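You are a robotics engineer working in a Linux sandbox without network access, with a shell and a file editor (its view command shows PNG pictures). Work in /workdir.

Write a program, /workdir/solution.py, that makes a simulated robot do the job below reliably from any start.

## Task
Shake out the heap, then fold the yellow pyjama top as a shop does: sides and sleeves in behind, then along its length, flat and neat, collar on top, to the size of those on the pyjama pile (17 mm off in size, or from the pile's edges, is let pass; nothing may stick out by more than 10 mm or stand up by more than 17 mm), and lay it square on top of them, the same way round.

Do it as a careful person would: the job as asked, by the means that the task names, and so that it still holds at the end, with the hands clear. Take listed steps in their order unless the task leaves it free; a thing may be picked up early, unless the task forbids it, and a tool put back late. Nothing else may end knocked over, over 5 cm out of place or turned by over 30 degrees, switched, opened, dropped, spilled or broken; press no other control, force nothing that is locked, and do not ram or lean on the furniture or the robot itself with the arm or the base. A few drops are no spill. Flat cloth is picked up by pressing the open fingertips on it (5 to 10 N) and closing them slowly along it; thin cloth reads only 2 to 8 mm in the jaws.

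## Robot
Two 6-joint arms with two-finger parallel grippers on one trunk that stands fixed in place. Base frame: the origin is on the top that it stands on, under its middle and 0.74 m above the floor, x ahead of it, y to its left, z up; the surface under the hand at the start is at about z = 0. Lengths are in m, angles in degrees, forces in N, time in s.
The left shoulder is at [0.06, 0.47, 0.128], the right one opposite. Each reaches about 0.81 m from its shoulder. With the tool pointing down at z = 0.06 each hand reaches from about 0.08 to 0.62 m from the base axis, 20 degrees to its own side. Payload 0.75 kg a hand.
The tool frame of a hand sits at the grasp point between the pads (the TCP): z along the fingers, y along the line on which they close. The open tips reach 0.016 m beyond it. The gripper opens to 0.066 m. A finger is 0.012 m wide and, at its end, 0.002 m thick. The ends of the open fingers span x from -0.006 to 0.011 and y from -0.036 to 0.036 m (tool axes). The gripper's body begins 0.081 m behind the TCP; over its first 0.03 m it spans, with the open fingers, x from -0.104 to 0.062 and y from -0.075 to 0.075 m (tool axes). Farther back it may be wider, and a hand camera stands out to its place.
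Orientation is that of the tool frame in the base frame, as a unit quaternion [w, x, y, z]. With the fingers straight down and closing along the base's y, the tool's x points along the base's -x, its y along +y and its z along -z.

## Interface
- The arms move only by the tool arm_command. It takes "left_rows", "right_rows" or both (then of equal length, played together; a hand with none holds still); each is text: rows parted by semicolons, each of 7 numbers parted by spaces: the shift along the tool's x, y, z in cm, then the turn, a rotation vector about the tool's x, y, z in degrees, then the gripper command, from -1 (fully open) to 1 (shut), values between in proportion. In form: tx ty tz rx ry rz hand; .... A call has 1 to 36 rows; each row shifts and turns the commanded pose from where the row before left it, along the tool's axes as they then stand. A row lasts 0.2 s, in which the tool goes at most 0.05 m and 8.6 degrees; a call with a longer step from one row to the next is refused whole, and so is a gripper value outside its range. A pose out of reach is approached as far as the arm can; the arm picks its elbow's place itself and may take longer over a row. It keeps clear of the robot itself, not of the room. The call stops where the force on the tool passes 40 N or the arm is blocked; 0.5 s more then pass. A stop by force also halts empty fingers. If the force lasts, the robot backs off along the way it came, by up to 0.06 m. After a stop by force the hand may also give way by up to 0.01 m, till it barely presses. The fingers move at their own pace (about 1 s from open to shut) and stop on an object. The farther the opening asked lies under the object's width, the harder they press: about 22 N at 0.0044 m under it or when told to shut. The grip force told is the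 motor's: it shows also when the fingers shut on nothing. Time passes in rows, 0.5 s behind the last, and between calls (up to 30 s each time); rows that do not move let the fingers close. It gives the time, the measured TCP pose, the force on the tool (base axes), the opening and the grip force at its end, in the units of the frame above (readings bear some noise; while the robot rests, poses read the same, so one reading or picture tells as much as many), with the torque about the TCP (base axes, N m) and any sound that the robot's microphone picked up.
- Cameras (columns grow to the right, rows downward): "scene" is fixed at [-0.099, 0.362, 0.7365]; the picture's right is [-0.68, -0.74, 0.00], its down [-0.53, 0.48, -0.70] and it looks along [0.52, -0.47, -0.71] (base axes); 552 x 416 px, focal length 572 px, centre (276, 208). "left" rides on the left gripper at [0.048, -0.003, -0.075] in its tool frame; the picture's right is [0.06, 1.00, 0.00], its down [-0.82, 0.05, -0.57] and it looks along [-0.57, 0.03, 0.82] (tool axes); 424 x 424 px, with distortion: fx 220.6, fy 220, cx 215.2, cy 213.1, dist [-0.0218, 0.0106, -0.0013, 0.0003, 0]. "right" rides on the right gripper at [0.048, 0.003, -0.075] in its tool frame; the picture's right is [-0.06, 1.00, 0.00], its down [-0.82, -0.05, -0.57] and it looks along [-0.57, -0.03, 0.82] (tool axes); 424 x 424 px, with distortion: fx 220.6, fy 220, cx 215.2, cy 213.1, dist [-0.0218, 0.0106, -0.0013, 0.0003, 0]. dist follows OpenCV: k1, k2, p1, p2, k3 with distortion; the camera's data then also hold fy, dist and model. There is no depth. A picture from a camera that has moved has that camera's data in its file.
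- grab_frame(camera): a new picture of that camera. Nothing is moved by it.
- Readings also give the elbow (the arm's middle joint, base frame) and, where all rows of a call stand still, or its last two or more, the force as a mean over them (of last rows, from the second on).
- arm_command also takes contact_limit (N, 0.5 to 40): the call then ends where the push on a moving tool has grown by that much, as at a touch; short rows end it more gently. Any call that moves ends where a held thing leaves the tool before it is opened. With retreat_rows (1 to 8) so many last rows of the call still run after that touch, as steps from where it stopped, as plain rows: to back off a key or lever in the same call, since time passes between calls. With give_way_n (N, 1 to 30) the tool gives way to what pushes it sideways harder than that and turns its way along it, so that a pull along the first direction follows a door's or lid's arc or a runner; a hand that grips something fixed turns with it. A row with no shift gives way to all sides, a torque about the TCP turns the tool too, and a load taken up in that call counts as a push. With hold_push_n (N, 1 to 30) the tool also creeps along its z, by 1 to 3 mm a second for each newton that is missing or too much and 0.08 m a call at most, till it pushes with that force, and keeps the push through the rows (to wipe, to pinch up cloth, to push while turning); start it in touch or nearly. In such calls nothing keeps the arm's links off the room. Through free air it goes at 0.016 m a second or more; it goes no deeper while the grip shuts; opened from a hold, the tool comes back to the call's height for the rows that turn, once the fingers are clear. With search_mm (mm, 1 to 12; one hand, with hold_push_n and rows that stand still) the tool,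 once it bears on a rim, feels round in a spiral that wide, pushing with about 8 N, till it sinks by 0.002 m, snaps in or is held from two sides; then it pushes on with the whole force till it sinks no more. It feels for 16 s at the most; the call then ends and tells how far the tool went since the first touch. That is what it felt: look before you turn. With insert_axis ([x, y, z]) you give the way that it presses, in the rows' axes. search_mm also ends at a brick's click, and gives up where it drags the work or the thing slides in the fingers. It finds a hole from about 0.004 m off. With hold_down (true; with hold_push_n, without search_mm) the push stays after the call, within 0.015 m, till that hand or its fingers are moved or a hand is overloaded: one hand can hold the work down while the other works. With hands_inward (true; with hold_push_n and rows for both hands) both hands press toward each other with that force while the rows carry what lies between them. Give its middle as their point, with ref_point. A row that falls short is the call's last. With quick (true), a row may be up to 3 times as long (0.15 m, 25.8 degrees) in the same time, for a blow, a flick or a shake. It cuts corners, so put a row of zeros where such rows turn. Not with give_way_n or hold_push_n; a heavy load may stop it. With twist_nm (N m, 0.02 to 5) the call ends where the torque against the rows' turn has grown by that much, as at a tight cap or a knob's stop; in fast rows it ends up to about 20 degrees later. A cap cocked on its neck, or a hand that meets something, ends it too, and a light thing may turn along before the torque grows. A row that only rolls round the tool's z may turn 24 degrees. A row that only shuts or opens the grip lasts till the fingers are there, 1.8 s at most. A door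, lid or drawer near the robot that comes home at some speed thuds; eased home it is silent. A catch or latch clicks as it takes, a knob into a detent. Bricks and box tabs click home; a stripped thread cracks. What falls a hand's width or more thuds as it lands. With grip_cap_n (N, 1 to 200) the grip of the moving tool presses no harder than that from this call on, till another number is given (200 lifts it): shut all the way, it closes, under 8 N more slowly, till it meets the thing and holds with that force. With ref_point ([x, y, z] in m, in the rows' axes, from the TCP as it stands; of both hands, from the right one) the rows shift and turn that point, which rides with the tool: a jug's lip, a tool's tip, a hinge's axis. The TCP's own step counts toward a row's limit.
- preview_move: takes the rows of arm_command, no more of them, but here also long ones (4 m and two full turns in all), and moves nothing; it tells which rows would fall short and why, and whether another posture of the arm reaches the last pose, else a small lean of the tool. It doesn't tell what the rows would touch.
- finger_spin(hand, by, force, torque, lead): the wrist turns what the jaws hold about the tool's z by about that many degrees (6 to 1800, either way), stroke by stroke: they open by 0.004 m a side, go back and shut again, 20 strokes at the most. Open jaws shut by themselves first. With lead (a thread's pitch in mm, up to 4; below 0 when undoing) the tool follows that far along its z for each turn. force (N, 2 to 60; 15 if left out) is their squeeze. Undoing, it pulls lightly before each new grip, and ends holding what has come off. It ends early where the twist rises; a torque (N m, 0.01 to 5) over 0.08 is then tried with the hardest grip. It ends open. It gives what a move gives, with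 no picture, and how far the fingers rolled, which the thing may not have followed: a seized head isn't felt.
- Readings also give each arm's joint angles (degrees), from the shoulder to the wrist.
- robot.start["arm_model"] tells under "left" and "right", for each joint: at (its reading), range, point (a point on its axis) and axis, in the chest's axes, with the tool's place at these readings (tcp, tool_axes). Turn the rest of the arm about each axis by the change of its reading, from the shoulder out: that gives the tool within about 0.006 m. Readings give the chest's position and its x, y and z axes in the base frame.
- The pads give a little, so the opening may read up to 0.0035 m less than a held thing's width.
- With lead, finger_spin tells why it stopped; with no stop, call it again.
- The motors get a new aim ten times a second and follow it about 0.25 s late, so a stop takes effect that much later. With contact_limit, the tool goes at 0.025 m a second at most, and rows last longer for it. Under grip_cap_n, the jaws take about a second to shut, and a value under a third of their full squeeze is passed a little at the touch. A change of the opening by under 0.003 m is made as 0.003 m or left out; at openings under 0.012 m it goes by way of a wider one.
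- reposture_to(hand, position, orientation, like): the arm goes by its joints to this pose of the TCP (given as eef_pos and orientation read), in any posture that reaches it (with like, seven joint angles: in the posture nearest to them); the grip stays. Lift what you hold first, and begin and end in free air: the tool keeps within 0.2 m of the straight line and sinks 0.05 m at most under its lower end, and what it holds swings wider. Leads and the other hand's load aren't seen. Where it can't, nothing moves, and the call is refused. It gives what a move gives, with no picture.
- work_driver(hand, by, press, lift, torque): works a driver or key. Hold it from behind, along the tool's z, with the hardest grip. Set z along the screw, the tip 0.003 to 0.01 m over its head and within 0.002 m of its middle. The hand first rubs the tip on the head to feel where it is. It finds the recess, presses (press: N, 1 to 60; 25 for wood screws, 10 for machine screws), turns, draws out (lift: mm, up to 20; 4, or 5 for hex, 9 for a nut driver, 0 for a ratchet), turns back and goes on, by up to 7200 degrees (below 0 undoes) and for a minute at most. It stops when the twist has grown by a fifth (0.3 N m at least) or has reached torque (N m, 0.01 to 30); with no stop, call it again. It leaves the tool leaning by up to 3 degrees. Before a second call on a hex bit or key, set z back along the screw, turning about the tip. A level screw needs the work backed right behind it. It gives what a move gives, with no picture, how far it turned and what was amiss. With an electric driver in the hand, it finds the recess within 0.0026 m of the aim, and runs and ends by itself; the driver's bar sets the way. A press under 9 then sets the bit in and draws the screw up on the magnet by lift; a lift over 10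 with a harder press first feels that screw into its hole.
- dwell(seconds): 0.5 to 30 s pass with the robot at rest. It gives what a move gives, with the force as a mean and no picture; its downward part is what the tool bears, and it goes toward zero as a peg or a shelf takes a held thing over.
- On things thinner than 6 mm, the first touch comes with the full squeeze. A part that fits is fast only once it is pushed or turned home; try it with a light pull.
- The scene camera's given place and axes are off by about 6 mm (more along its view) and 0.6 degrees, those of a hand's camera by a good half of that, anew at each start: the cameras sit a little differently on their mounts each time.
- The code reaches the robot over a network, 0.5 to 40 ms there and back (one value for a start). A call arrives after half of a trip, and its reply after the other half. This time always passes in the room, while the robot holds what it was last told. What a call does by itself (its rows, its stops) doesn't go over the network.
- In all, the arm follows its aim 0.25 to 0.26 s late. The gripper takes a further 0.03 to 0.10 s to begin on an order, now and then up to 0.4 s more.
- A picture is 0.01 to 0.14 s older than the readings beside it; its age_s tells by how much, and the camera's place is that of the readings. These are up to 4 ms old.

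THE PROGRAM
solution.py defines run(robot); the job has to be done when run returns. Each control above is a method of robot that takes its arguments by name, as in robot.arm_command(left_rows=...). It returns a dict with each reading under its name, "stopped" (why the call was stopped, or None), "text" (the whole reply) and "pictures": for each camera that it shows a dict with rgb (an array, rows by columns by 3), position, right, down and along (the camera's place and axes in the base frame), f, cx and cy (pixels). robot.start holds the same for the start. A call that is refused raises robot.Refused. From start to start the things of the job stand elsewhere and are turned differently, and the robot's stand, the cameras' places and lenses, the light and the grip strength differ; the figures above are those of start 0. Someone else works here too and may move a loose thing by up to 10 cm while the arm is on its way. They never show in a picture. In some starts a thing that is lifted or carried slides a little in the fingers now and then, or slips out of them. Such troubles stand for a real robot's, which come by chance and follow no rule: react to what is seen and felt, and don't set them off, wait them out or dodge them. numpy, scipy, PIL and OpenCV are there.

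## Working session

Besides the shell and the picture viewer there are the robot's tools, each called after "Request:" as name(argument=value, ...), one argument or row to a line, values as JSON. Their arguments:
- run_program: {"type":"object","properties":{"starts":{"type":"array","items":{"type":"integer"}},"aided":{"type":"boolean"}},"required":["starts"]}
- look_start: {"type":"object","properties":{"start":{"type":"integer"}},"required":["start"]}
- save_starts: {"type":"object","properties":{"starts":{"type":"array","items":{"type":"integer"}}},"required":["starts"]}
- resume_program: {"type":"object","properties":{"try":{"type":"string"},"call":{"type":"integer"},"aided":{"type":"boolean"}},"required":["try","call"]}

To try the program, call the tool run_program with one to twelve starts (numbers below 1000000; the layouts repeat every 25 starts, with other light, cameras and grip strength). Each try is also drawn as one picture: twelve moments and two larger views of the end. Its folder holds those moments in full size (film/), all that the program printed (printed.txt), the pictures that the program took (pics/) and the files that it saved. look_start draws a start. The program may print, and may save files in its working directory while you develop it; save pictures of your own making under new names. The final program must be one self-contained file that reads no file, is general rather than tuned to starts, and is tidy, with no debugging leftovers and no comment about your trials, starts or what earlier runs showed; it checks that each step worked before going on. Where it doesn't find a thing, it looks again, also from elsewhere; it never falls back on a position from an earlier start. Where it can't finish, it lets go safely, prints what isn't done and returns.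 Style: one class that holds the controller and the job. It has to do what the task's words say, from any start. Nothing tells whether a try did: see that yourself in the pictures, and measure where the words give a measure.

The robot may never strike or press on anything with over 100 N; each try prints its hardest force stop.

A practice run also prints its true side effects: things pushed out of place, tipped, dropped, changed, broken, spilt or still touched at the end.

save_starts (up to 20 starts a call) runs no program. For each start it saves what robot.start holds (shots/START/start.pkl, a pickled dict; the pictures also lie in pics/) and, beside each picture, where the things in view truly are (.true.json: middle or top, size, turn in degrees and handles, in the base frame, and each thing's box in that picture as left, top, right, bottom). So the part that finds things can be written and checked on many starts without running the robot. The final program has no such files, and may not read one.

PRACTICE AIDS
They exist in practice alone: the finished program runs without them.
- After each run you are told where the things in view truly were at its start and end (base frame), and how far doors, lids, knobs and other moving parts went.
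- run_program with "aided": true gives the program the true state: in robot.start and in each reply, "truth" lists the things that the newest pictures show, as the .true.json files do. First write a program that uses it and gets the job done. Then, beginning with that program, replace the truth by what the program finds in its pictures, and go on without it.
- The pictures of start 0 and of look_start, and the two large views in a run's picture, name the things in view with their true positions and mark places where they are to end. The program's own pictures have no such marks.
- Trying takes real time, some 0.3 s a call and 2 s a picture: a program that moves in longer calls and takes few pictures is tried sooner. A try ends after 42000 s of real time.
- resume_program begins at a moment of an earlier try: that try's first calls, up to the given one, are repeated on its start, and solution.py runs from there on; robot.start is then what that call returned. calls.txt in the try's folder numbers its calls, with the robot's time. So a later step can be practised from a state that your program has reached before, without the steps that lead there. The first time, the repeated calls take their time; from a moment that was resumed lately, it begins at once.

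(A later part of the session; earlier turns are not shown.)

```bash
cd /workdir/dev; cat core_cam.py; cat core_plan.py
```

```text
def camera_axes(picture):
    u, _, v = np.linalg.svd(np.stack([picture["right"], picture["down"], picture["along"]], 1))
    return u @ v


def lens(picture):
    K = np.array([[picture["f"], 0, picture["cx"]], [0, picture.get("fy", picture["f"]), picture["cy"]], [0, 0, 1]], float)
    return K, np.asarray(picture.get("dist", np.zeros(5)), float)


def sight_rays(picture, pixels):
    """Unit directions, in the camera's axes, of pixels."""
    flat = cv2.undistortPoints(np.asarray(pixels, float).reshape(-1, 1, 2), *lens(picture)).reshape(-1, 2)
    rays = np.c_[flat, np.ones(len(flat))]
    return rays / np.linalg.norm(rays, axis=1, keepdims=True)


def finger_mask(picture):
    """The pixels that the open fingers hide in a hand camera's picture."""
    mask = np.zeros(picture["rgb"].shape[:2], np.uint8)
    if "dist" in picture:
        cv2.fillPoly(mask, [np.array([(160, 150), (0, 188), (0, 424), (80, 424), (165, 195)]),
                            np.array([(278, 150), (424, 188), (424, 424), (345, 424), (275, 195)])], 1)
    return mask


def features(picture):
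    """Sight rays and descriptors of the picture's distinct spots, the black robot left out."""
    rgb = picture["rgb"]
    value = cv2.GaussianBlur(rgb.max(2), (0, 0), 2)
    hidden = cv2.dilate((value < 0.42 * np.median(value)).astype(np.uint8), np.ones((7, 7), np.uint8)) | finger_mask(picture)
    spots, described = cv2.SIFT_create(700, contrastThreshold=0.012).detectAndCompute(
        cv2.cvtColor(rgb, cv2.COLOR_RGB2GRAY), 255 * (1 - hidden))
    if len(spots) < 2:
        return np.zeros((0, 3)), np.zeros((0, 128), np.float32)
    return sight_rays(picture, [s.pt for s in spots]), np.sqrt(described / (described.sum(1, keepdims=True) + 1e-9))


def corrected_camera(picture, errors):
    """Place and axes of a camera, given the errors of its mount and of its arm's joint readings."""
    position, axes = np.asarray(picture["position"], float), picture["axes"]
    mount_turn = cv2.Rodrigues(errors[6:9])[0]
    if picture["camera"] == "scene":
        return position + errors[9:], mount_turn @ axes
    p, R = forward_kinematics(picture["camera"], picture["joints"])[:2]
    q, S = forward_kinematics(picture["camera"], picture["joints"] + np.degrees(errors[:6]))[:2]
    return q + S @ (R.T @ (position - p) + errors[9:]), S @ mount_turn @ R.T @ axes


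def calibrate(pictures):
    """Errors of joints and mounts that make the sight rays to matching spots meet; and the rays that do, per camera."""
    found = [features(picture) for picture in pictures]
    matcher, pairs = cv2.BFMatcher(), []
    for i, (rays_i, described_i) in enumerate(found):
        for j, (rays_j, described_j) in enumerate(found[:i]):
            if min(len(rays_i), len(rays_j)) < 2 or np.linalg.norm(pictures[i]["position"] - pictures[j]["position"]) < 0.02:
                continue
            good = [m for m, second in matcher.knnMatch(described_i, described_j, k=2) if m.distance < 0.78 * second.distance]
            if len(good) >= 6:
                pairs += [(i, j, *rays_i[m.queryIdx], *rays_j[m.trainIdx]) for m in good]
    if not pairs:
        raise RuntimeError("the cameras show nothing to take their bearings from")
    pairs = np.array(pairs)
    first, second = pairs[:, 0].astype(int), pairs[:, 1].astype(int)
    cameras = HANDS + ("scene",)
    owner = np.array([cameras.index(picture["camera"]) for picture in pictures])
    arm_spread = [0.02, 0.01, 0.01] + [0.06] * 3 + [0.005] * 3 + [0.003] * 3
    spread = np.array(arm_spread * 2 + [1e-6] * 6 + [0.008] * 3 + [0.006] * 3)

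    def misses(x):
        placed = [corrected_camera(picture, x.reshape(3, 12)[k]) for picture, k in zip(pictures, owner)]
        positions, axes = np.array([c[0] for c in placed]), np.array([c[1] for c in placed])
        a = np.einsum("nij,nj->ni", axes[first], pairs[:, 2:5])
        b = np.einsum("nij,nj->ni", axes[second], pairs[:, 5:8])
        base = positions[first] - positions[second]
        normal_a, normal_b = np.cross(base, a), np.cross(base, b)
        return (a * normal_b).sum(1) / np.sqrt((normal_a ** 2).sum(1) + (normal_b ** 2).sum(1) + 1e-12)

    x = np.zeros(len(spread))
    for scale in [0.06] * 3 + [0.03] * 3 + [0.012] * 3 + [0.006] * 3 + [0.003] * 5:
        miss = misses(x)
        weight = 0.3 / scale ** 2 / (1 + (miss / scale) ** 2) ** 2
        slopes = np.stack([(misses(x + 1e-6 * step) - miss) / 1e-6 for step in np.eye(len(x))], 1)
        x -= np.linalg.solve(slopes.T @ (slopes * weight[:, None]) + np.diag(spread ** -2.0),
                             slopes.T @ (weight * miss) + x / spread ** 2)
    meet = np.abs(misses(x)) < 0.004
    support = {camera: int(np.sum(meet & ((owner[first] == k) | (owner[second] == k)))) for k, camera in enumerate(cameras)}
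    return dict(zip(cameras, x.reshape(3, 12))), support


def hand_for(end, side):
    """The hand that is nearer to a side of cloth which lies along the table."""
    return "left" if side * along(end["heading"] + 90)[1] > 0 else "right"


def ready_to_fold(top):
    return (not top["face_up"] and not top["curled"] and top["fit"] > 0.93 and top["length"] > FLAT_LENGTH
            and abs(top["heading"]) > 171 and top["middle"][0] < 0.58)


def straight(end, width, short):
    """Whether folded cloth has even sides about a width apart, up to `short` of its far end."""
    sides = np.array([[breadth(end["local"], side, length) for length in np.arange(0.02, end["length"] - short, 0.01)] for side in (1, -1)])
    return np.ptp(sides, axis=1).max() < EVEN and abs(sides.max(1).sum() - width) < EVEN + 0.002


def arch(start, goal, rise):
    """Points on the way over which an edge is folded, with a rest at the goal."""
    return [start + (goal - start) * (1 - math.cos(a)) / 2 + rise * math.sin(a) * UP for a in np.radians([36, 72, 108, 144, 180, 180])]


def near(pile, goal):
    ahead, aside = seen_from(goal, pile["middle"])
    return abs(aside) < 0.022 and math.hypot(ahead, aside) < 0.04 and abs(wrapped(pile["heading"] - goal["heading"])) < 15


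def slid(pile, way, share=1.0):
    """The pile after a share of a way: (distance to its left, its turn)."""
    distance, twist = share * way[0], share * way[1]
    chord = distance * np.sinc(twist / 360) * along(pile["heading"] + 90 + twist / 2)
    return dict(pile, middle=pile["middle"] + chord, heading=pile["heading"] + twist)


def way_to(pile, goal):
    """The way that comes nearest to bringing the pile to a goal pose."""
    def misses(way):
        there = slid(pile, way)
        return np.append((there["middle"] - goal["middle"])[:2], 0.0015 * wrapped(there["heading"] - goal["heading"]))

    distance, twist = least_squares(misses, (seen_from(pile, goal["middle"])[1], 0.0), x_scale=(0.01, 5)).x
    return distance, np.clip(twist, -300 * abs(distance), 300 * abs(distance))


def pushing_point(way):
    """Where, along the pile's side, a push makes it take a way."""
    return 0.014 * math.radians(way[1]) / way[0]


def pushing(hand, pile, way, first, last, leans):
    """Fingertip poses that steer the pile between two shares of a way, or None if the hand cannot follow."""
    side = -math.copysign(1, way[0])
    stages = [(slid(pile, way, first), 0.036)] + [(slid(pile, way, share), -0.006) for share in np.linspace(first, last, 6)]
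    for nearer, lean, yaw in itertools.product((0.0, 0.025), leans, (90, -90)):
        point = np.clip(pushing_point(way), -0.065, 0.045) - nearer
        poses = [(spot(stage, max(point, -0.065), side * (pile["width"] / 2 + gap), 0.012),
                  tool_axes(stage["heading"] + yaw, lean, stage["heading"] - 90 * side)) for stage, gap in stages]
        if all(feasible(hand, p - TIP * R[:, 2], R) for p, R in poses):
            if np.ptp([inverse_kinematics(hand, p - TIP * R[:, 2], R)[5] for p, R in poses]) < 180:
                return poses
    return None


def pushes(pile, way, tiers=3):
    """The hands and their poses that slide the pile, in one push or two; None if they cannot.

    Fingers that lean well back touch the lowest top alone, so that the others ride on it.
    """
    for leans, share in itertools.product(((30, 35, 25, 40, 45, 50), (20, 15, 10), (5, 0))[:tiers], (0.0, 0.4, 0.6, 0.25)):
        rest = pushing("right", pile, way, share, 1.0, leans)
        first = rest and share and pushing("left", pile, way, 0.0, share, (30, 40, 50, 58))
        if rest and (first or not share):
            return [(hand, poses) for hand, poses in (("left", first), ("right", rest)) if poses]
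    return None


def possible_way(pile, goal):
    """The way that the hands can follow which is most like the best one toward a goal pose, with its pushes."""
    distance, twist = way_to(pile, goal)
    for share, more in itertools.product((1.0, 0.93, 0.75, 0.5), (0, -4, 4, -8, 8, -13, 13)):
        way = share * distance, share * (twist + more)
        planned = pushes(pile, way)
        if planned:
            return way, planned
    raise RuntimeError("the hands cannot get behind the pile")


def way_into_reach(pile, cloth):
    """The way on which to slide the pile so that both hands reach it, short of the cloth and with a way back."""
    options = []
    for way in itertools.product(np.arange(0.03, 0.36, 0.015), range(-60, 61, 5)):
        there = slid(pile, way)
        room = np.hypot(*np.maximum(0, np.abs(seen_from(there, cloth)) - (pile["length"] / 2, pile["width"] / 2)).T).min()
        first, last = (spot(there, ahead, 0.075) - SHOULDER["left"] for ahead in (-0.13, 0.095))
        reach = max(np.hypot(*first[:2]) - 0.02, np.hypot(*last[:2]))
        cramped = max(0, 0.19 - np.hypot(*(spot(there, -0.115, -0.075) - SHOULDER["right"])[:2]))
        if room > 0.025 and first[0] > 0.0 and reach < 0.75 and there["middle"][1] < cloth[:, 1].min() and abs(pushing_point(way)) < 0.075:
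            options.append((10 * max(0, reach - 0.66) + 10 * max(0, 0.08 - first[0]) + 10 * cramped + 0.5 * way[0]
                            + 0.0015 * abs(way[1]) / way[0], way))
    for _, way in sorted(options):
        if pushes(pile, way, 2) and pushes(slid(pile, way), way_to(slid(pile, way), pile), 2):
            return way
    raise RuntimeError("the pile cannot be brought within reach of both hands")
```

```bash
cd /workdir/dev; sed -n 1,380p job.py
```

```text
class Job:
    """Drives the two arms and their cameras through the job."""

    def __init__(self, robot):
        self.robot, self.reply = robot, robot.start
        self.errors = {camera: np.zeros(12) for camera in HANDS + ("scene",)}
        self.sent = {hand: self.reading(hand) for hand in HANDS}
        self.opening = {hand: FULL_OPENING for hand in HANDS}
        self.pressed = set()  # Hands whose aim has shifted by pressing.
        self.cloth = None  # The top as last seen, until it is touched.
        self.free_end = 0.0  # The heading toward the end of the top that the hands did not hold last.
        self.home = self.pile = None  # Where the pile belongs, and where it is.
        self.undone = "shaking out the heap"

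    # ---- Arms. Plans are made in true poses; the arms are told, and read, poses that carry their joints' errors.

    def reading(self, hand):
        return vec(*self.reply[hand + "_eef_pos"]), Rotation.from_quat(np.roll(self.reply[hand + "_orientation"], -1)).as_matrix()

    def with_errors(self, hand, pose, sign):
        return forward_kinematics(hand, inverse_kinematics(hand, *pose) + sign * np.degrees(self.errors[hand][:6]))[:2]

    def aim(self, hand):
        """The true pose that the hand was last sent to."""
        return self.with_errors(hand, self.sent[hand], 1)

    def tips(self, hand):
        """Where the fingertips truly are."""
        p, R = self.with_errors(hand, self.reading(hand), 1)
        return p + TIP * R[:, 2]

    def here(self, hand):
        """The fingertips' place and the axes that the hand was last sent to."""
        p, R = self.aim(hand)
        return p + TIP * R[:, 2], R

    def gap(self, hand):
        return self.reply[hand + "_finger_gap"]

    def send(self, paths, **options):
        """Plays a list of true poses with openings per hand; returns why it was stopped, if it was."""
        reach = 3 if options.get("quick") else 1
        rows, ends = {hand: [] for hand in paths}, {hand: [] for hand in paths}
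        last = {hand: self.sent[hand] for hand in paths}
        for steps in zip(*paths.values()):
            goals = {hand: self.with_errors(hand, step[:2], -1) for hand, step in zip(paths, steps)}
            parts = max(rows_between(last[hand], goals[hand], 0.0495 * reach, 8.5 * reach) for hand in paths)
            for hand, step in zip(paths, steps):
                for p, R in [between(last[hand], goals[hand], k / parts) for k in range(1, parts + 1)]:
                    q, S = last[hand]
                    numbers = (*(100 * (p - q) @ S), *np.degrees(rotvec(S.T @ R)), 1 - 2 * step[2] / FULL_OPENING)
                    rows[hand].append(" ".join(f"{number:.4f}" for number in numbers))
                    ends[hand].append(((p, R), step[2]))
                    last[hand] = p, R
        for first in range(0, max(map(len, rows.values())), 36):
            self.reply = self.robot.arm_command(**{hand + "_rows": "; ".join(rows[hand][first:first + 36]) for hand in paths}, **options)
            for hand in paths:
                self.sent[hand], self.opening[hand] = ends[hand][first:first + 36][-1]
            if self.reply["stopped"]:
                self.sent.update({hand: self.reading(hand) for hand in paths})
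                return self.reply["stopped"]
        return None

    def route(self, legs, start=None):
        """Poses, row by row, along straight legs; raises where an arm cannot follow or the hands come too near.

        A leg maps hands to (fingertip position, axes, opening), and may hold a "pace" (m a row) and a least number of "rows".
        """
        hands = [hand for hand in HANDS if any(hand in leg for leg in legs)]
        now = {hand: (start or {}).get(hand) or (*self.aim(hand), self.opening[hand]) for hand in HANDS}
        paths = {hand: [] for hand in hands}
        for leg in legs:
            goals = dict(now)
            rolls = {hand: inverse_kinematics(hand, *now[hand][:2])[5] for hand in hands}
            for lean in range(0, 45, 4):
                for hand in set(hands) & set(leg):
                    tips, R, opening = leg[hand]
                    goals[hand] = (*reaching(hand, tips, turn(along(-90 * SIDE[hand] - 90), lean) @ R, rolls[hand]), opening)
                if clearance(goals["left"][:2], goals["right"][:2]) > 0.03:
                    break
            count = max(leg.get("rows", 1), *(rows_between(now[hand], goals[hand], leg.get("pace", 0.047), 8.2 * max(1, leg.get("pace", 0) / 0.05))
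                                              for hand in hands))
            for hand in hands:
                for k in range(1, count + 1):
                    p, R = between(now[hand], goals[hand], k / count)
                    R = leant_into_reach(hand, p, R, 0.2, rolls[hand])
                    rolls[hand] = inverse_kinematics(hand, p, R)[5]
                    paths[hand].append((p, R, goals[hand][2]))
            now = goals
        if not self.apart(paths):
            raise RuntimeError("the hands would meet")
        return paths

    def apart(self, paths):
        count = max(map(len, paths.values()))
        left, right = (paths.get(hand) or [self.aim(hand)] * count for hand in HANDS)
        return all(np.linalg.norm(a[0] - b[0]) > 0.45 or clearance(a[:2], b[:2]) > 0.015 for a, b in zip(left, right))

    def move(self, *legs, **options):
        return self.send(self.route(legs), **options)

    def swing(self, goals, parted=False):
        """Takes empty hands through free air, by their joints, to (TCP, axes, opening)."""
        ends = {hand: (inverse_kinematics(hand, *self.aim(hand)), inverse_kinematics(hand, *goal[:2])) for hand, goal in goals.items()}

        def poses(hand, count):
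            return [forward_kinematics(hand, off_the_wall(hand, q))[:2] for q in np.linspace(*ends[hand], count + 1)]

        count = max(1, *(math.ceil(1.05 * sum(rows_between(a, b, 0.00495, 0.85) for a, b in zip(way, way[1:])) / 10)
                         for way in (poses(hand, 4) for hand in goals)))
        paths = {hand: [(*pose, goals[hand][2]) for pose in poses(hand, count)[1:]] for hand in goals}
        if len(paths) == 2 and not self.apart(paths):
            first = next((hand for hand in HANDS if self.apart({hand: paths[hand]})), None)
            if first:
                self.swing({first: goals[first]})
                return self.swing({OTHER[first]: goals[OTHER[first]]})
            if parted:
                raise RuntimeError("the hands would meet")
            away = 0.07 * unit(self.here("left")[0] - self.here("right")[0])
            self.move({hand: (self.here(hand)[0] + SIDE[hand] * away + 0.05 * UP, self.here(hand)[1], self.opening[hand]) for hand in HANDS})
            return self.swing(goals, parted=True)
        if self.send(paths):
            raise RuntimeError("a hand was held up on its way")
        for hand in goals:
            if hand in self.pressed or np.linalg.norm(self.reading(hand)[0] - self.sent[hand][0]) > 0.02:
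                self.settle(hand)

    # ---- Cameras.

    def take(self, camera):
        picture = dict(self.robot.grab_frame(camera=camera)["pictures"][camera], camera=camera)
        picture["position"], picture["axes"] = vec(*picture["position"]), camera_axes(picture)
        if camera in HANDS:
            picture["joints"] = vec(*self.reply[camera + "_joint angles"])[[0, 1, 3, 4, 5, 6]] * JOINT_SIGN[camera]
        return picture

    def placed(self, picture):
        picture["place"], picture["view"] = corrected_camera(picture, self.errors[picture["camera"]])
        picture["layers"] = colour_layers(picture)
        return picture

    def view_from(self, views):
        """Pictures from poses (TCP, axes) of one hand or both."""
        self.swing({hand: (*pose, FULL_OPENING) for hand, pose in views.items()})
        return [self.take(hand) for hand in views]

    def park(self, *hands):
        self.swing({hand: (*view_pose(hand, vec(0.33, 0.33 * SIDE[hand], 0.34), vec(0.33, 0.0, 0.0)), FULL_OPENING) for hand in hands})

    def settle(self, hand):
        """Restates the hand's aim outright, as pressing shifts it by an amount that is not told."""
        p, R = self.sent[hand]
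        self.reply = self.robot.reposture_to(hand=hand, position=p.tolist(), orientation=np.roll(Rotation.from_matrix(R).as_quat(), 1).tolist(),
                                             like=list(self.reply[hand + "_joint angles"]))
        self.pressed.discard(hand)

    def take_bearings(self):
        """Looks at the table from many sides, and finds the errors of the joints from what the pictures have in common."""
        pictures = []
        for rounds in range(3):
            for hand in HANDS:
                self.park(*HANDS)
                for pose in bearing_views(hand, rounds):
                    pictures += self.view_from({hand: pose})
                pictures.append(self.take("scene"))
            self.errors, support = calibrate(pictures)
            if min(support[hand] for hand in HANDS) > 500:
                return [self.placed(picture) for picture in pictures if picture["camera"] in HANDS]
        raise RuntimeError("the cameras show too little to take their bearings from")

    def survey(self, centre, radius=0.25, level=0.0):
        """Pictures of the table round a centre, by both hands."""
        pictures, height = [], min(0.38, level + 0.05 + 1.3 * radius)
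        for ahead, across in ((-1, -0.3), (0, 0.3), (1, 0.0)):
            pictures += self.view_from({
                hand: view_pose(hand, vec(centre[0] - 0.03 + 0.4 * ahead * radius, centre[1] + (0.09 + 0.32 * radius) * SIDE[hand], height),
                                vec(centre[0] + 0.55 * ahead * radius, centre[1] - across * radius * SIDE[hand], level))
                for hand in HANDS})
        return [self.placed(picture) for picture in pictures]

    def look_down(self, centre, level):
        """Pictures by the right hand from all round a place that is too far for the left."""
        pictures = []
        for ahead, across in ((-0.1, 0.0), (0.0, 0.09), (-0.02, -0.1), (0.05, 0.0)):
            target = vec(centre[0], centre[1], level)
            pictures += self.view_from({"right": view_pose("right", target + (ahead, across, 0.25), target)})
        return [self.placed(picture) for picture in pictures]

    def look(self, centre, radius, height, level=0.0):
        """The top as it lies now, outlined at a height; where it is not all in view, looks from elsewhere too."""
        pictures = self.survey(centre, radius, level)
        for elsewhere in ((0.35, 0.05), (0.35, -0.2), (0.35, 0.25), None):
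            self.cloth = cloth_in(pictures, height)
            if self.cloth["whole"]:
                return self.cloth
            if elsewhere:
                pictures += self.survey(elsewhere)
        raise RuntimeError("the yellow top is not to be seen")

    # ---- Taking hold of cloth, carrying it and letting it go.

    def pinch(self, grasps, style=EDGE_PINCH, goals=None, level=0.0, doubt=0.0):
        """Presses the open fingertips on the cloth and closes them along it, deeper in after a miss.

        A grasp is (point of the edge, direction into the cloth), on a surface at `level` or up to `doubt` higher.
        Returns how far from the edge each hand holds.
        """
        grasps = {hand: (edge + (level + doubt) * UP, inward) for hand, (edge, inward) in grasps.items()}
        axes, poses = pinch_axes(grasps, style.depth * style.sweep, style.tilt, goals), {}
        for hand, (edge, inward) in grasps.items():
            closing = axes[hand][:, 1] * np.sign(axes[hand][:, 1] @ inward)
            inward, sweep = unit(closing * (1, 1, 0)), style.opening / 2 * closing * (1, 1, -1)
            poses[hand] = edge + style.depth * inward - sweep + 0.005 * UP, inward, style.sweep * sweep
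        self.swing({hand: (*reaching(hand, poses[hand][0] + 0.12 * UP, R), style.opening) for hand, R in axes.items()})
        cloth, self.cloth = self.cloth, None
        if cloth and not doubt and bared(cloth, [self.placed(self.take(hand)) for hand in grasps]) > 0.001:
            raise RuntimeError("the top has been moved")
        self.move({hand: (poses[hand][0] + 0.025 * UP, R, style.opening) for hand, R in axes.items()})
        depths = {}
        for hand, R in axes.items():
            centre, inward, sweep = poses[hand]
            for deeper, aside in ((0, 0), (0.004, 0.004), (0.008, -0.004), (0.013, 0)):
                tips = centre + deeper * inward + aside * np.cross(UP, inward)
                self.move({hand: (tips + 0.016 * UP, R, style.opening)}, {"rows": 2, hand: (tips, R, style.opening)})
                self.press_and_close(hand, sweep, doubt)
                if 0.0015 <= self.gap(hand) < 0.02:
                    depths[hand] = style.depth + deeper
                    break
                place, opening = self.here(hand)[0], self.gap(hand) + 0.02
                self.move({hand: (place, R, opening)}, {hand: (place + 0.02 * UP, R, opening)})
            else:
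                raise RuntimeError("the fingers get no hold on the cloth")
        return depths

    def press_and_close(self, hand, shift, doubt):
        (p, R), opening = self.aim(hand), self.opening[hand]
        count = max(6, round(opening / 0.0075))
        path = [(p, R, opening)] * (5 + round(doubt / 0.004))
        path += [(p + min(k, count) / count * shift, R, opening * max(0, 1 - (k - 1) / count)) for k in range(1, count + 3)]
        self.pressed.add(hand)
        if self.send({hand: path}, hold_push_n=PRESS, insert_axis=(-R[2]).round(4).tolist()):
            self.send({hand: [(*self.aim(hand), 0.0)]})
        else:
            p, R = self.sent[hand]
            self.sent[hand] = vec(p[0], p[1], self.reading(hand)[0][2] - 0.005), R

    def holds(self, hand):
        return self.opening[hand] < 0.01 and self.gap(hand) > 0.0006

    def carry(self, *legs, **options):
        paths = self.route(legs)
        if self.send(paths, **options) or not all(map(self.holds, paths)):
            raise RuntimeError("the cloth has slipped or caught")

    def shifted(self, shift, hands=HANDS):
        """A leg that moves shut hands alike."""
        return {"rows": 2, **{hand: (self.here(hand)[0] + shift, self.here(hand)[1], 0.0) for hand in hands}}

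    def let_go(self, aways, opening=0.035, rise=0.04):
        """Opens the fingers and draws them away and up."""
        now = {hand: self.here(hand) for hand in aways}
        self.move({hand: (p, R, opening) for hand, (p, R) in now.items()},
                  {"rows": 2, "pace": 0.02, **{hand: (p + aways[hand] + rise * UP, R, opening) for hand, (p, R) in now.items()}},
                  {hand: (p + aways[hand] + 0.12 * UP, R, opening) for hand, (p, R) in now.items()})

    def put_down(self):
        """Lowers whatever the hands still hold, trailing it if it hangs, and takes them up, open."""
        holding = [hand for hand in HANDS if self.holds(hand)]
        for hand in HANDS:
            if hand not in holding and (self.opening[hand] < 0.01 or self.here(hand)[0][2] < 0.1):
                with contextlib.suppress(RuntimeError):
                    self.let_go({hand: 0.03 * SIDE[hand] * along(90)})
                    self.park(hand)
        if holding:
            middle = np.mean([self.here(hand)[0] for hand in holding], 0)
            if middle[2] > 0.2:
                middle[:2], shift = (0.5 if middle[0] < 0.35 else 0.2, 0.07), -middle
            else:
                shift = -middle
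            middle[2] = min(middle[2], 0.025 + self.level_at(middle))
            with contextlib.suppress(RuntimeError):
                self.move(self.shifted(middle + shift, holding))
            self.send({hand: [(*self.aim(hand), 0.035)] for hand in holding})
            self.let_go({hand: 0.0 for hand in holding})

    def persist(self, look, act):
        """Looks, and acts on what is seen; after a miss or a slip lets go and does both again."""
        for last in (False, False, True):
            seen = look()
            try:
                act(seen)
                return seen
            except RuntimeError as trouble:
                if last:
                    raise
                print(f"While {self.undone}, {trouble}.")
                self.put_down()

    def pair(self, centre, span, axes, facing=0.0, **more):
        """A leg that takes the shut hands to either side of a point, turned together to face a heading."""
        return {**more, **{hand: (vec(*centre) + SIDE[hand] * span / 2 * along(facing + 90), turn(UP, facing) @ axes[hand], 0.0)
                           for hand in HANDS}}

    def take_end(self, end, left_side, half, goal, facing_there=0.0):
        """Pinches a square end with both hands, the left one on the given side of it, so that they can take it to a goal.

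        Returns the hands' axes as for facing straight ahead, the heading they face, and how deep they hold.
        """
        facing = wrapped(end["heading"] + 90 - 90 * left_side)
        depths = self.pinch({hand: (spot(end, 0.0, left_side * SIDE[hand] * half), along(end["heading"])) for hand in HANDS},
                            goals={hand: (vec(*goal[:2], 0) + SIDE[hand] * half * along(facing_there + 90), facing_there - facing)
                                   for hand in HANDS})
        return {hand: turn(UP, -facing) @ self.here(hand)[1] for hand in HANDS}, facing, depths

    def hang(self, centre, span, axes, facing):
        """Lifts the cloth until it hangs free, and turns it to face straight ahead."""
        turning = ((1, 0.0, 0.14), (0.7, 0.03, 0.26), (0.35, 0.05, 0.36)) if abs(facing) > 45 else ()
        self.carry(self.shifted(0.05 * UP), *(self.pair((0.34, y, z), span, axes, share * facing) for share, y, z in turning),
                   self.pair(centre, span, axes))

    def shake(self, centre, span, axes):
        self.carry(*(self.pair(centre + ahead * along(0), span, axes, pace=0.15) for ahead in (0.06, -0.06, 0.06, -0.06, 0.0)), quick=True)

    # ---- The pile. Only the right arm reaches it where it belongs, so it is slid to the middle for the laying on, and back.

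    def level_at(self, point, margin=0.02):
        """The height of what lies under a point or within a margin of it: the pile or the table."""
        over = self.pile and np.all(np.abs(seen_from(self.pile, point)) < vec(self.pile["length"], self.pile["width"]) / 2 + margin)
        return PILE_TOP if over else 0.0

    def find_pile(self, expected):
        """Looks at the pile from close by; where it is not as expected, searches within the right arm's reach."""
        places = [vec(x, y, 0) for y in (-0.38, -0.12) for x in (0.25, 0.45)]
        for place in ([expected["middle"]] if expected else []) + places:
            for _ in range(2):
                pile = pile_in(self.look_down(place, PILE_TOP))
                if pile is None:
                    break
                if pile["fit"] > 0.75 and np.linalg.norm(pile["middle"] - place) < 0.06:
                    return pile
                place = pile["middle"]
        raise RuntimeError("the pile is not to be seen")

    def find_stack(self, expected):
        """The pile's pose, going by the yellow top that lies on it."""
        for place in (expected["middle"], (expected["middle"] + self.home["middle"]) / 2, vec(0.35, -0.2, 0)):
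            patch = cloth_in(self.look_down(place, PILE_TOP), PILE_TOP + 0.014)["patch"]
            end = area(patch) > 0.03 and square_end(patch, expected["width"], 0.15, expected["heading"])
            if end:
                return dict(expected, middle=spot(end, end["length"] / 2, 0), heading=end["heading"])
        raise RuntimeError("the top is not to be seen on the pile")

    def slide(self, goal):
        """Slides the pile along an arc toward a goal pose, with two open fingertips against its side."""
        way, planned = possible_way(self.pile, goal)
        for hand, poses in planned:
            self.park(*HANDS)
            (start, first), back = poses[0], unit(poses[-2][0] - poses[-1][0])
            self.swing({hand: (*reaching(hand, start + 0.14 * UP, first), FULL_OPENING)})
            stopped = (self.move({hand: (start + 0.02 * UP, first, FULL_OPENING)}, {"rows": 2, hand: (start, first, FULL_OPENING)})
                       or self.move(*({"pace": 0.014, hand: (p, R, FULL_OPENING)} for p, R in poses[1:])))
            place, R = self.here(hand)
            self.move({hand: (place + 0.025 * back + 0.01 * UP, R, FULL_OPENING)}, {hand: (place + 0.03 * back + 0.14 * UP, R, FULL_OPENING)})
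            if stopped:
                break
        self.pile = slid(self.pile, way)

    def bring_pile(self, goal, find):
        """Slides the pile to a goal pose, again where it is seen to have fallen short."""
        for _ in range(3):
            if near(self.pile, goal):
                return
            self.slide(goal)
            self.pile = find(self.pile)
        if not near(self.pile, goal):
            raise RuntimeError("the pile does not slide as it should")

    # ---- Shaking out and laying flat.

    def see_heap(self, earlier):
```

```bash
cd /workdir/dev; sed -n 381,740p job.py; cat tail.py
```

```text
        cloth = cloth_in(earlier, 0.02)
        centre = centre_of(self.look(centre_of(cloth["patch"]) if cloth["whole"] else (0.33, 0.0), 0.25, 0.02)["patch"])
        pictures = self.survey(centre, 0.15)
        sharp, rough = footprint(earlier + pictures), footprint(pictures)
        self.cloth = dict(self.cloth, patch=sharp if area(sharp) > 0.7 * area(rough) else rough, height=0.006)
        return self.cloth["patch"]

    def spread_heap(self, patch):
        """Takes the heap by the cuffs that poke out at its far ends, shakes it out and lays it down."""
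        ends = dict(zip(HANDS, sorted(far_ends(patch), key=lambda end: -end[1])))
        inward = {hand: tip_of(patch, end) for hand, end in ends.items()}
        self.pinch({hand: (ends[hand] + 0.018 * inward[hand], np.cross(UP, inward[hand])) for hand in HANDS}, CUFF_PINCH)
        axes = {hand: turn_to(inward[hand], 90) @ self.here(hand)[1] for hand in HANDS}
        self.carry(self.shifted(0.06 * UP))
        y, span = 0.04, 0.43
        try:
            self.carry(self.pair((0.33, y, 0.25), 0.30, axes), self.pair((0.38, y, 0.45), span, axes))
            self.shake(vec(0.38, y, 0.45), span, axes)
            self.carry(*(self.pair((x, y, z), span, axes) for x, z in ((0.58, 0.38), (0.55, 0.31), (0.21, 0.02))))
            self.let_go({hand: 0.03 * SIDE[hand] * along(90) for hand in HANDS})
        except RuntimeError:
            self.put_down()

    def see_tangle(self):
        cloth = self.look((0.36, 0.0), 0.25, 0.008)
        centre = centre_of(cloth["patch"])
        level = self.level_at(centre)
        return self.look(centre, 0.18, level + 0.012, level)["patch"] if level else cloth["patch"]

    def fetch(self, patch):
        """Takes the top, wherever it lies, by one end with one hand, shakes it and trails it over the open table."""
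        end = extreme(patch, self.free_end + 25.0)
        inward, hand = tip_of(patch, end, 0.06), "left" if np.linalg.norm(end - SHOULDER["left"]) < 0.74 else "right"
        lowest, highest = (self.level_at(end + 0.03 * inward, margin) for margin in (-0.01, 0.04))
        self.free_end += 100.0
        self.park(*HANDS)
        self.pinch({hand: (end, inward)}, TOP_LAYER_PINCH, level=lowest, doubt=highest - lowest + 0.02)
        self.free_end, (place, R), top = 0.0, self.here(hand), vec(0.44, 0.12 + 0.1 * SIDE[hand], 0.48)
        self.carry(self.shifted(0.06 * UP, [hand]), {hand: ((place + top) / 2 + 0.08 * UP, R, 0.0)}, {hand: (top, R, 0.0)})
        self.carry(*({"pace": 0.15, hand: (top + ahead * along(0), R, 0.0)} for ahead in (0.06, -0.06, 0.06, -0.06, 0.0)), quick=True)
        self.carry(*({"pace": 0.04, hand: (p, R, 0.0)} for p in (top + (0.1, 0, -0.08), vec(0.2, 0.12, 0.02))))
        self.let_go({hand: -0.025 * along(0)})
        self.check_clear(self.see_tangle())

    def check_clear(self, patch):
        if any(self.level_at(point, 0.01) for point in outline(patch)[::10]):
            raise RuntimeError("the top lies against the pile")

    def shake_open(self, patch, heading):
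        """Takes the top by its two corners toward a heading; stretches and shakes it, and lays it so that its other end falls open."""
        self.check_clear(patch)
        ends = min((dict(zip(HANDS, order)) for order in itertools.permutations(corners_toward(patch, heading))),
                   key=lambda ends: max(np.linalg.norm(ends[hand] - SHOULDER[hand]) for hand in HANDS))
        apart = ends["left"] - ends["right"]
        facing, span = wrapped(heading_of(apart) - 90), np.clip(np.linalg.norm(apart) - 0.03, 0.12, 0.42)
        self.pinch({hand: (end, tip_of(patch, end)) for hand, end in ends.items()}, LOOSE_PINCH,
                   {hand: (vec(0.3, 0.1 + SIDE[hand] * span / 2, 0), -facing) for hand in HANDS}, doubt=0.02)
        axes = {hand: upright(turn(UP, -facing) @ self.here(hand)[1]) for hand in HANDS}
        centre = vec(0.4, 0.08, 0.46)
        self.hang(centre, span, axes, facing)
        self.shake(centre, span, axes)
        if span < BODY_WIDTH - 0.03:
            self.move(self.pair(centre, BODY_WIDTH - 0.02, axes), contact_limit=9)
            span = np.linalg.norm(self.tips("left") - self.tips("right")) - 0.01
            self.shake(centre, span, axes)
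        self.carry(*(self.pair((x, 0.09, z), span, axes, pace=0.04) for x, z in ((0.56, 0.42), (0.55, 0.36), (0.2, 0.02))))
        self.let_go({hand: -0.025 * along(0) for hand in HANDS})
        self.free_end = 0.0

    def lay_by_hem(self, top, left_side, hem_far):
        """Hangs the top from its hem, shakes it and lays it along the table, clear of the pile."""
        half, y = top["width"] / 2 - 0.016, np.clip(self.home["outline"][:, 1].max() + 0.296, 0.045, 0.062 if hem_far else 0.1)
        span, (first, last, way) = 2 * half + 0.012, (0.097, 0.535, 1) if hem_far else (0.62, 0.18, -1)
        axes, facing, _ = self.take_end(top, left_side, half, (min(first, last), y))
        if abs(facing) > 45:
            axes = {hand: upright(axes[hand]) for hand in HANDS}
        centre = vec(0.3 if hem_far else 0.45, y, 0.47)
        self.hang(centre, span, axes, facing)
        self.shake(centre, span, axes)
        self.carry(self.pair((first, y, 0.45), span, axes, rows=7), self.pair((first, y, 0.45), span, axes, rows=3),
                   self.pair((first + way * 0.03, y, 0.4), span, axes, rows=2),
                   self.pair((last - way * 0.03, y, 0.035), span, axes, pace=0.04), self.pair((last, y, 0.008), span, axes, rows=2))
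        self.let_go({hand: 0.025 * way * along(0) for hand in HANDS})
        self.free_end = 180.0 if hem_far else 0.0

    def lay_across(self, top, left_side):
        """Puts the hem down a quarter turn round, where each hand can take the corner that the other had."""
        half = top["width"] / 2 - 0.016
        axes, facing, _ = self.take_end(top, left_side, half, (0.34, 0.1), -90.0)
        axes, span = {hand: upright(axes[hand]) for hand in HANDS}, 2 * half + 0.012
        turning = ((0.08, 0.43, -30), (0.13, 0.44, -60), (0.2, 0.42, -90), (0.17, 0.33, -90), (0.2, 0.19, -90), (0.02, 0.03, -90))
        self.carry(self.shifted(0.05 * UP), self.pair((0.36, 0.05, 0.36), span, axes, facing),
                   *(self.pair((0.34, y, z), span, axes, heading) for y, z, heading in turning),
                   self.pair((0.34, -0.01, 0.01), span, axes, -90, rows=2))
        self.let_go({hand: 0.025 * along(-90) for hand in HANDS})
        self.free_end = 90.0

    def smooth_sleeve(self, top, side):
        """Holds the body down with one hand and strokes a sleeve outward with the other, which turns back a curled cuff."""
        hand = hand_for(top, side)
        holder, level = OTHER[hand], 0.01 * UP
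        start, goal, hold = spot(top, 0.345, 0.115 * side), spot(top, 0.305, 0.27 * side), spot(top, 0.345, -0.085 * side)
        spots, openings = {hand: start, holder: hold}, {hand: 0.03, holder: 0.05}
        axes = pinch_axes({hand: (start, np.cross(UP, goal - start)), holder: (hold, along(top["heading"]))})

        def leg(places, **more):
            return {**more, **{each: (place, axes[each], openings[each]) for each, place in places.items()}}

        self.swing({each: (*reaching(each, spots[each] + 0.13 * UP, axes[each]), openings[each]) for each in HANDS})
        self.move(leg({each: spots[each] + 0.03 * UP for each in HANDS}), leg({holder: hold + 0.005 * UP, hand: start + level}, rows=2))
        self.pressed.update(HANDS)
        self.send({holder: [(*self.aim(holder), openings[holder])] * 4}, hold_push_n=12, hold_down=True,
                  insert_axis=(-axes[holder][2]).round(4).tolist())
        self.move(leg({hand: 0.35 * start + 0.65 * goal + level}, pace=0.02), leg({hand: goal + 0.02 * UP}, pace=0.01))
        self.move(leg({each: self.here(each)[0] + 0.13 * UP for each in HANDS}))

    def see_top(self, laid):
        """The top by its hem, or None if no hem shows. `laid` tells how it was last put down: "along", "across" or otherwise."""
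        cloth, depths = self.look((0.36, 0.05), 0.25, 0.002), {"along": 0.22, "across": 0.07}
        top = square_end(cloth["patch"], BODY_WIDTH, depths.get(laid, 0.14), self.free_end if laid in depths else None)
        if not top or top["fit"] < 0.8 or abs(top["width"] - BODY_WIDTH) > 0.035 or laid == "along" and top["length"] < FLAT_LENGTH - 0.03:
            return None
        return dict(top, face_up=area(cloth["white"]) > MOON_AREA,
                    curled=[side for side in (1, -1) if (side * top["local"][:, 1]).max() < SLEEVE_REACH])

    def lay_anew(self, top, laid, repeats, misses):
        """Takes the top up and lays it down in the most telling way that the hands can set about; returns how it was laid.

        A way that has been repeated often, or has lately missed, yields to the next.
        """
        patch = self.cloth["patch"]
        free_end = top["heading"] if top else -90.0 if laid == "shaken" and repeats % 3 == 0 else self.free_end
        ways = [("shaken", self.shake_open, patch, heading) for heading in (free_end, free_end - 90.0)] + [("fetched", self.fetch, patch)]
        if top and (laid != "along" or repeats < 4):
            left_side = 1 if laid == "across" or top["face_up"] else -1
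            facing = wrapped(top["heading"] + 90 - 90 * left_side)
            if -115 < wrapped(facing + 180) < 60:
                ways.insert(0, ("across", self.lay_across, top, -left_side))
            if abs(facing) < 115:
                ways.insert(0, ("along", self.lay_by_hem, top, left_side, abs(top["heading"]) < 135))
        for way in ways[min(max(0, misses - 1), len(ways) - 1):]:
            try:
                way[1](*way[2:])
                return way[0]
            except RuntimeError:
                if self.cloth is None or way is ways[-1]:
                    raise

    def lay_flat(self):
        """Lays the top by its hem, one way and the other, until it lies flat, front down, with its collar toward the robot."""
        laid, repeats, misses = None, 0, 0
        for _ in range(ROUNDS):
            try:
                top = self.see_top(laid)
                if top and laid == "along" and top["curled"]:
                    for side in top["curled"]:
                        self.smooth_sleeve(top, side)
                    top = self.see_top(laid)
                if top and laid == "along" and ready_to_fold(top):
                    return top
                before, laid = laid, self.lay_anew(top, laid, repeats, misses)
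                repeats, misses = 1 + repeats * (laid == before), 0
            except RuntimeError as trouble:
                print(f"While {self.undone}, {trouble}.")
                laid, misses = None, misses + 1
                self.put_down()
        raise RuntimeError("the top does not come to lie flat")

    # ---- Folding.

    def fold_point(self, top, side, start, goal, rise, level):
        """Pinches the edge at (length, aside) on one side, and lays that point of the edge at the goal."""
        hand, inward = hand_for(top, side), -side * along(top["heading"] + 90)
        self.park(*HANDS)
        depth = self.pinch({hand: (spot(top, start[0], side * start[1]), inward)})[hand]
        place, R = self.here(hand)
        self.carry(*({"pace": 0.035, hand: (p, R, 0.0)} for p in arch(place, spot(top, goal[0], side * (goal[1] + depth), level), rise)))
        self.let_go({hand: 0.02 * inward}, 0.028)

    def see_sides(self, top):
        return seen_from(top, outline(self.look(spot(top, 0.21, 0), 0.22, 0.004)["patch"]))

    def fold_sides(self, top):
        """Folds the sides in over the back, first at the hem and then by the sleeves."""
        width = self.home["width"]
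        for side in (1, -1):
            goal = 0.025, width - HEM_ALLOWANCE - top["width"] / 2
            self.persist(lambda: self.see_sides(top),
                         lambda local: self.fold_point(top, side, (0.025, breadth(local, side, 0.025)), goal, 0.068, 0.012))
        for side, level, allowance in zip((1, -1), (0.016, 0.022), SLEEVE_ALLOWANCES):
            goal, rise = (CUFF_LENGTH, width - allowance - CUFF_REACH), 0.85 * (CUFF_REACH - width / 2 - EDGE_PINCH.depth)
            self.persist(lambda: self.see_sides(top), lambda local: self.fold_point(top, side, cuff_of(local, side), goal, rise, level))

    def see_strip(self, top):
        """The top with its sides folded in, and from close by the middle and the width of its hem."""
        strip = square_end(self.look(spot(top, 0.21, 0), 0.2, 0.009)["patch"], self.home["width"], 0.3, top["heading"])
        if not strip or strip["length"] < FLAT_LENGTH - 0.01 or not straight(strip, self.home["width"], 0.08):
            raise RuntimeError("the sides have not come to lie straight")
        close = footprint(self.survey(spot(strip, 0.05, 0), 0.12), 0.009)
        return dict(strip, hem=cross_section(seen_from(strip, outline(close)), 0.03))

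    def fold_length(self, strip):
        """Lays the hem over toward the shoulders, midway between the sides there."""
        lower_half = strip["length"] - self.home["length"] - EXTRA_LENGTH
        (middle, width), there = strip["hem"], cross_section(strip["local"], 2 * lower_half - 0.03)[0]
        half = width / 2 - HEM_INSET
        depths = self.take_end(dict(strip, middle=spot(strip, 0.0, middle)), -1, half, spot(strip, 0.38, 0))[2]
        arches = {hand: arch(self.here(hand)[0], spot(strip, 2 * lower_half - depths[hand] - 0.002, there - SIDE[hand] * half, 0.022), 0.135)
                  for hand in HANDS}
        self.carry(*({"pace": 0.04, **{hand: (p, self.here(hand)[1], 0.0) for hand, p in zip(arches, places)}} for places in zip(*arches.values())))
        self.let_go({hand: 0.01 * along(strip["heading"]) for hand in HANDS}, 0.03)

    def see_pack(self, strip):
        """The folded top by its fold, and how far from that its hem lies."""
        patch = self.look(spot(strip, 0.32, 0), 0.11, 0.014)["patch"]
        pack = square_end(patch, self.home["width"], 0.17, strip["heading"])
        if not pack or abs(pack["length"] - self.home["length"] - EXTRA_LENGTH + 0.008) > 0.02 or not straight(pack, self.home["width"], 0.06):
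            raise RuntimeError("the top has not come to the pile's size")
        return dict(pack, hem=strip["length"] - pack["length"] - FOLD_ALLOWANCE, hem_width=strip["hem"][1], outline=outline(patch))

    # ---- Laying it on the pile.

    def lay_on_pile(self, pack):
        """Lifts the folded top by all the layers of its open end, which turns its front up, and lays it on the pile from the fold on."""
        pile, length = self.pile, pack["hem"] - 0.028
        middle, width = cross_section(pack["local"], length + 0.01)
        inner = min(pack["hem_width"], width - 0.012) / 2 - 0.024
        skew = np.clip(math.degrees(math.asin(min(1.0, (width / 2 + 0.007 - inner) / 0.059))), 38, 54)
        inward = {hand: along(pack["heading"] + 180 - SIDE[hand] * skew) for hand in HANDS}
        grasps = {hand: (spot(pack, length, middle - SIDE[hand] * inner) - CORNER_PINCH.depth * inward[hand], inward[hand]) for hand in HANDS}
        self.pinch(grasps, CORNER_PINCH, {hand: (spot(pile, 0.05, 0.075 * SIDE[hand]), pile["heading"] - heading_of(grasps[hand][1]))
                                          for hand in HANDS})
        held = {hand: seen_from(pack, self.tips(hand)) - (0, middle) for hand in HANDS}
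        axes = {hand: turn(UP, -heading_of(grasps[hand][1])) @ upright(self.here(hand)[1]) for hand in HANDS}
        hang = np.mean([held[hand][0] for hand in HANDS])

        def leg(frame, ahead, high, twist=0.0, **more):
            return {"pace": 0.03, **more, **{hand: (spot(frame, ahead + held[hand][0] - hang, TAUT * SIDE[hand] - held[hand][1], high),
                                                    turn(UP, frame["heading"] + SIDE[hand] * twist) @ axes[hand], 0.0) for hand in HANDS}}

        lift = {"middle": spot(pack, hang, middle), "heading": pack["heading"] + 180}
        self.carry(self.shifted(0.04 * UP + 0.005 * along(lift["heading"])), leg(lift, 0.25 * hang, 0.65 * hang + 0.02, -skew / 2),
                   leg(lift, 0.7 * hang, hang + PILE_TOP + 0.04))
        fold = pack["length"] - SHORTENING - 1.5 * pile["length"]
        landing, last, skew = fold - LANDING, fold + hang, UNTWIST * skew
        over = leg(pile, landing - 0.005, PILE_TOP + hang + 0.03)
        self.carry(over, dict(over, rows=3))
        self.carry(leg(pile, landing + 0.005, PILE_TOP + hang - 0.005),
                   *(leg(pile, landing + share * (last - landing), PILE_TOP + LAY_LEVEL + high * hang, share * skew)
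                     for share, high in ((0.55, 0.58), (0.92, 0.12), (1, 0))),
                   leg(pile, last, PILE_TOP + LAY_LEVEL, skew, rows=2))
        self.let_go({hand: BRUSH * along(pile["heading"] + SIDE[hand] * skew) for hand in HANDS}, 0.032, 0.008)
        self.free_end = pile["heading"]

    def look_over_edges(self, pile):
        """Pictures from right above each edge of the pile, which show truly what overhangs it at whatever height."""
        self.park("left")
        corners = vec(-1, 1, 1, 1, 1, -1, -1, -1).reshape(4, 2) * (pile["length"] / 2, pile["width"] / 2)
        cells, pictures = seen_from(pile, plan_points(0.0)) / np.abs(corners[0]), []
        for a, b in zip(corners, np.roll(corners, 1, axis=0)):
            edge = np.linspace(spot(pile, *a, PILE_TOP + 0.015), spot(pile, *b, PILE_TOP + 0.015), 9)
            points = np.vstack([edge + 0.02 * along(heading) for heading in (0, 90, 180, 270)])
            picture, = self.view_from({"right": overhead_pose("right", edge.mean(0) + 0.25 * UP, points)})
            picture["trust"] = 1 + 30 * (cells @ np.sign((a + b).round(6)) >= np.abs(cells).max(2)).astype(np.uint8)
            pictures.append(self.placed(picture))
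        return pictures

    def see_stack(self):
        """The outline of the top on the pile, as seen from the pile's middle; notes where the pile shows that it has shifted."""
        pictures = self.look_over_edges(self.pile)
        bare = largest_patch(plan(pictures, PILE_TOP - 0.002)[0][..., 1] > 0.5)
        if bare.any():
            shift = np.maximum(0.0, overhangs(self.pile, seen_from(self.pile, outline(bare))) - 0.003) @ (1, -1)
            self.pile = dict(self.pile, middle=spot(self.pile, *shift))
        self.cloth = cloth_in(pictures, PILE_TOP + 0.016)
        if area(self.cloth["white"]) < MOON_AREA:
            raise RuntimeError("the top's front does not show")
        return seen_from(self.pile, outline(self.cloth["patch"]))

    def draw_out(self, local):
        """Draws the upper half by the shoulders toward the pile's end, which rolls the fold in by less, until both ends lie alike."""
        pile, ahead = self.pile, along(self.pile["heading"])
        tips, (collar, fold) = collar_tips(local), overhangs(pile, local)[0]
        short = fold - collar + 0.002
        if -0.014 < short < 0.009:
            return
        way = (math.copysign(DRAW_SLACK, short) + short / 1.15) * ahead
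        self.park("right")
        self.pinch({hand: (spot(pile, *tips[hand]), -ahead) for hand in HANDS}, TOP_LAYER_PINCH, level=PILE_TOP + 0.006)
        arches = {hand: arch(self.tips(hand), vec(*(self.tips(hand) + way)[:2], PILE_TOP + 0.016), DRAW_RISE) for hand in HANDS}
        self.carry(*({hand: (p, self.here(hand)[1], 0.0) for hand, p in zip(arches, places)} for places in zip(*arches.values())))
        self.let_go({hand: 0.022 * ahead for hand in HANDS}, 0.03, 0.012)

    def pat(self):
        """Pats the top flat with the open fingertips."""
        self.park("right")
        for length, asides in PATS:
            spots = {hand: spot(self.pile, length, aside, PILE_TOP) for hand, aside in zip(HANDS, asides)}
            axes = pinch_axes({hand: (place, along(self.pile["heading"])) for hand, place in spots.items()})
            self.swing({hand: (*reaching(hand, place + 0.1 * UP, axes[hand]), 0.055) for hand, place in spots.items()})
            self.move(*({"rows": 3, **{hand: (place + high * UP, axes[hand], 0.055) for hand, place in spots.items()}}
                        for high in (0.045, 0.013, 0.013, 0.1)))

    def true_up(self):
        """Draws and pats the top on the pile until it lies square with it and is of its size."""
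        for _ in range(3):
            self.persist(self.see_stack, self.draw_out)
            self.pat()
            fault = fault_of(self.pile, self.see_stack())
            if not fault:
                return
        raise RuntimeError(fault)

    # ---- The job.

    def fold_and_stack(self):
        self.undone = "laying the top flat"
        top = self.lay_flat()
        self.undone = "folding the top"
        self.fold_sides(top)
        strip = self.persist(lambda: self.see_strip(top), self.fold_length)
        pack = self.see_pack(strip)
        self.undone = "laying the top on the pile"
        expected, self.pile = self.pile, self.find_pile(self.pile)
        if not near(self.pile, expected):
            self.home = self.pile
        self.bring_pile(slid(self.pile, way_into_reach(self.pile, pack["outline"][::5])), self.find_pile)
        self.persist(lambda: self.see_pack(strip), self.lay_on_pile)
        self.true_up()

    def work(self):
        pictures = self.take_bearings()
        self.home = self.pile = self.find_pile(pile_in(pictures))
        self.persist(lambda: self.see_heap(pictures), self.spread_heap)
        for attempt in range(ATTEMPTS):
            try:
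                self.fold_and_stack()
                break
            except RuntimeError as trouble:
                if attempt == ATTEMPTS - 1:
                    raise
                print(f"While {self.undone}, {trouble}: shaking it out anew.")
                self.put_down()
                self.persist(self.see_tangle, self.fetch)
                self.pile = self.find_pile(self.pile)
                self.bring_pile(self.home, self.find_pile)
        self.undone = "sliding the pile back to its place"
        self.bring_pile(self.home, self.find_stack)
        self.park(*HANDS)

    def give_up(self):
        """Lets go of the top, puts the pile back and takes the hands clear, each as far as it can be done."""
        for step in (self.put_down, lambda: self.pile and self.bring_pile(self.home, lambda expected: expected), lambda: self.park(*HANDS)):
            with contextlib.suppress(RuntimeError, self.robot.Refused):
                step()


def run(robot):
    job = Job(robot)
    try:
        job.work()
        print("The top lies folded on the pile.")
    except (RuntimeError, robot.Refused) as trouble:
        job.give_up()
        print(f"Not done: {job.undone}, and what follows it, since {trouble}.")
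```

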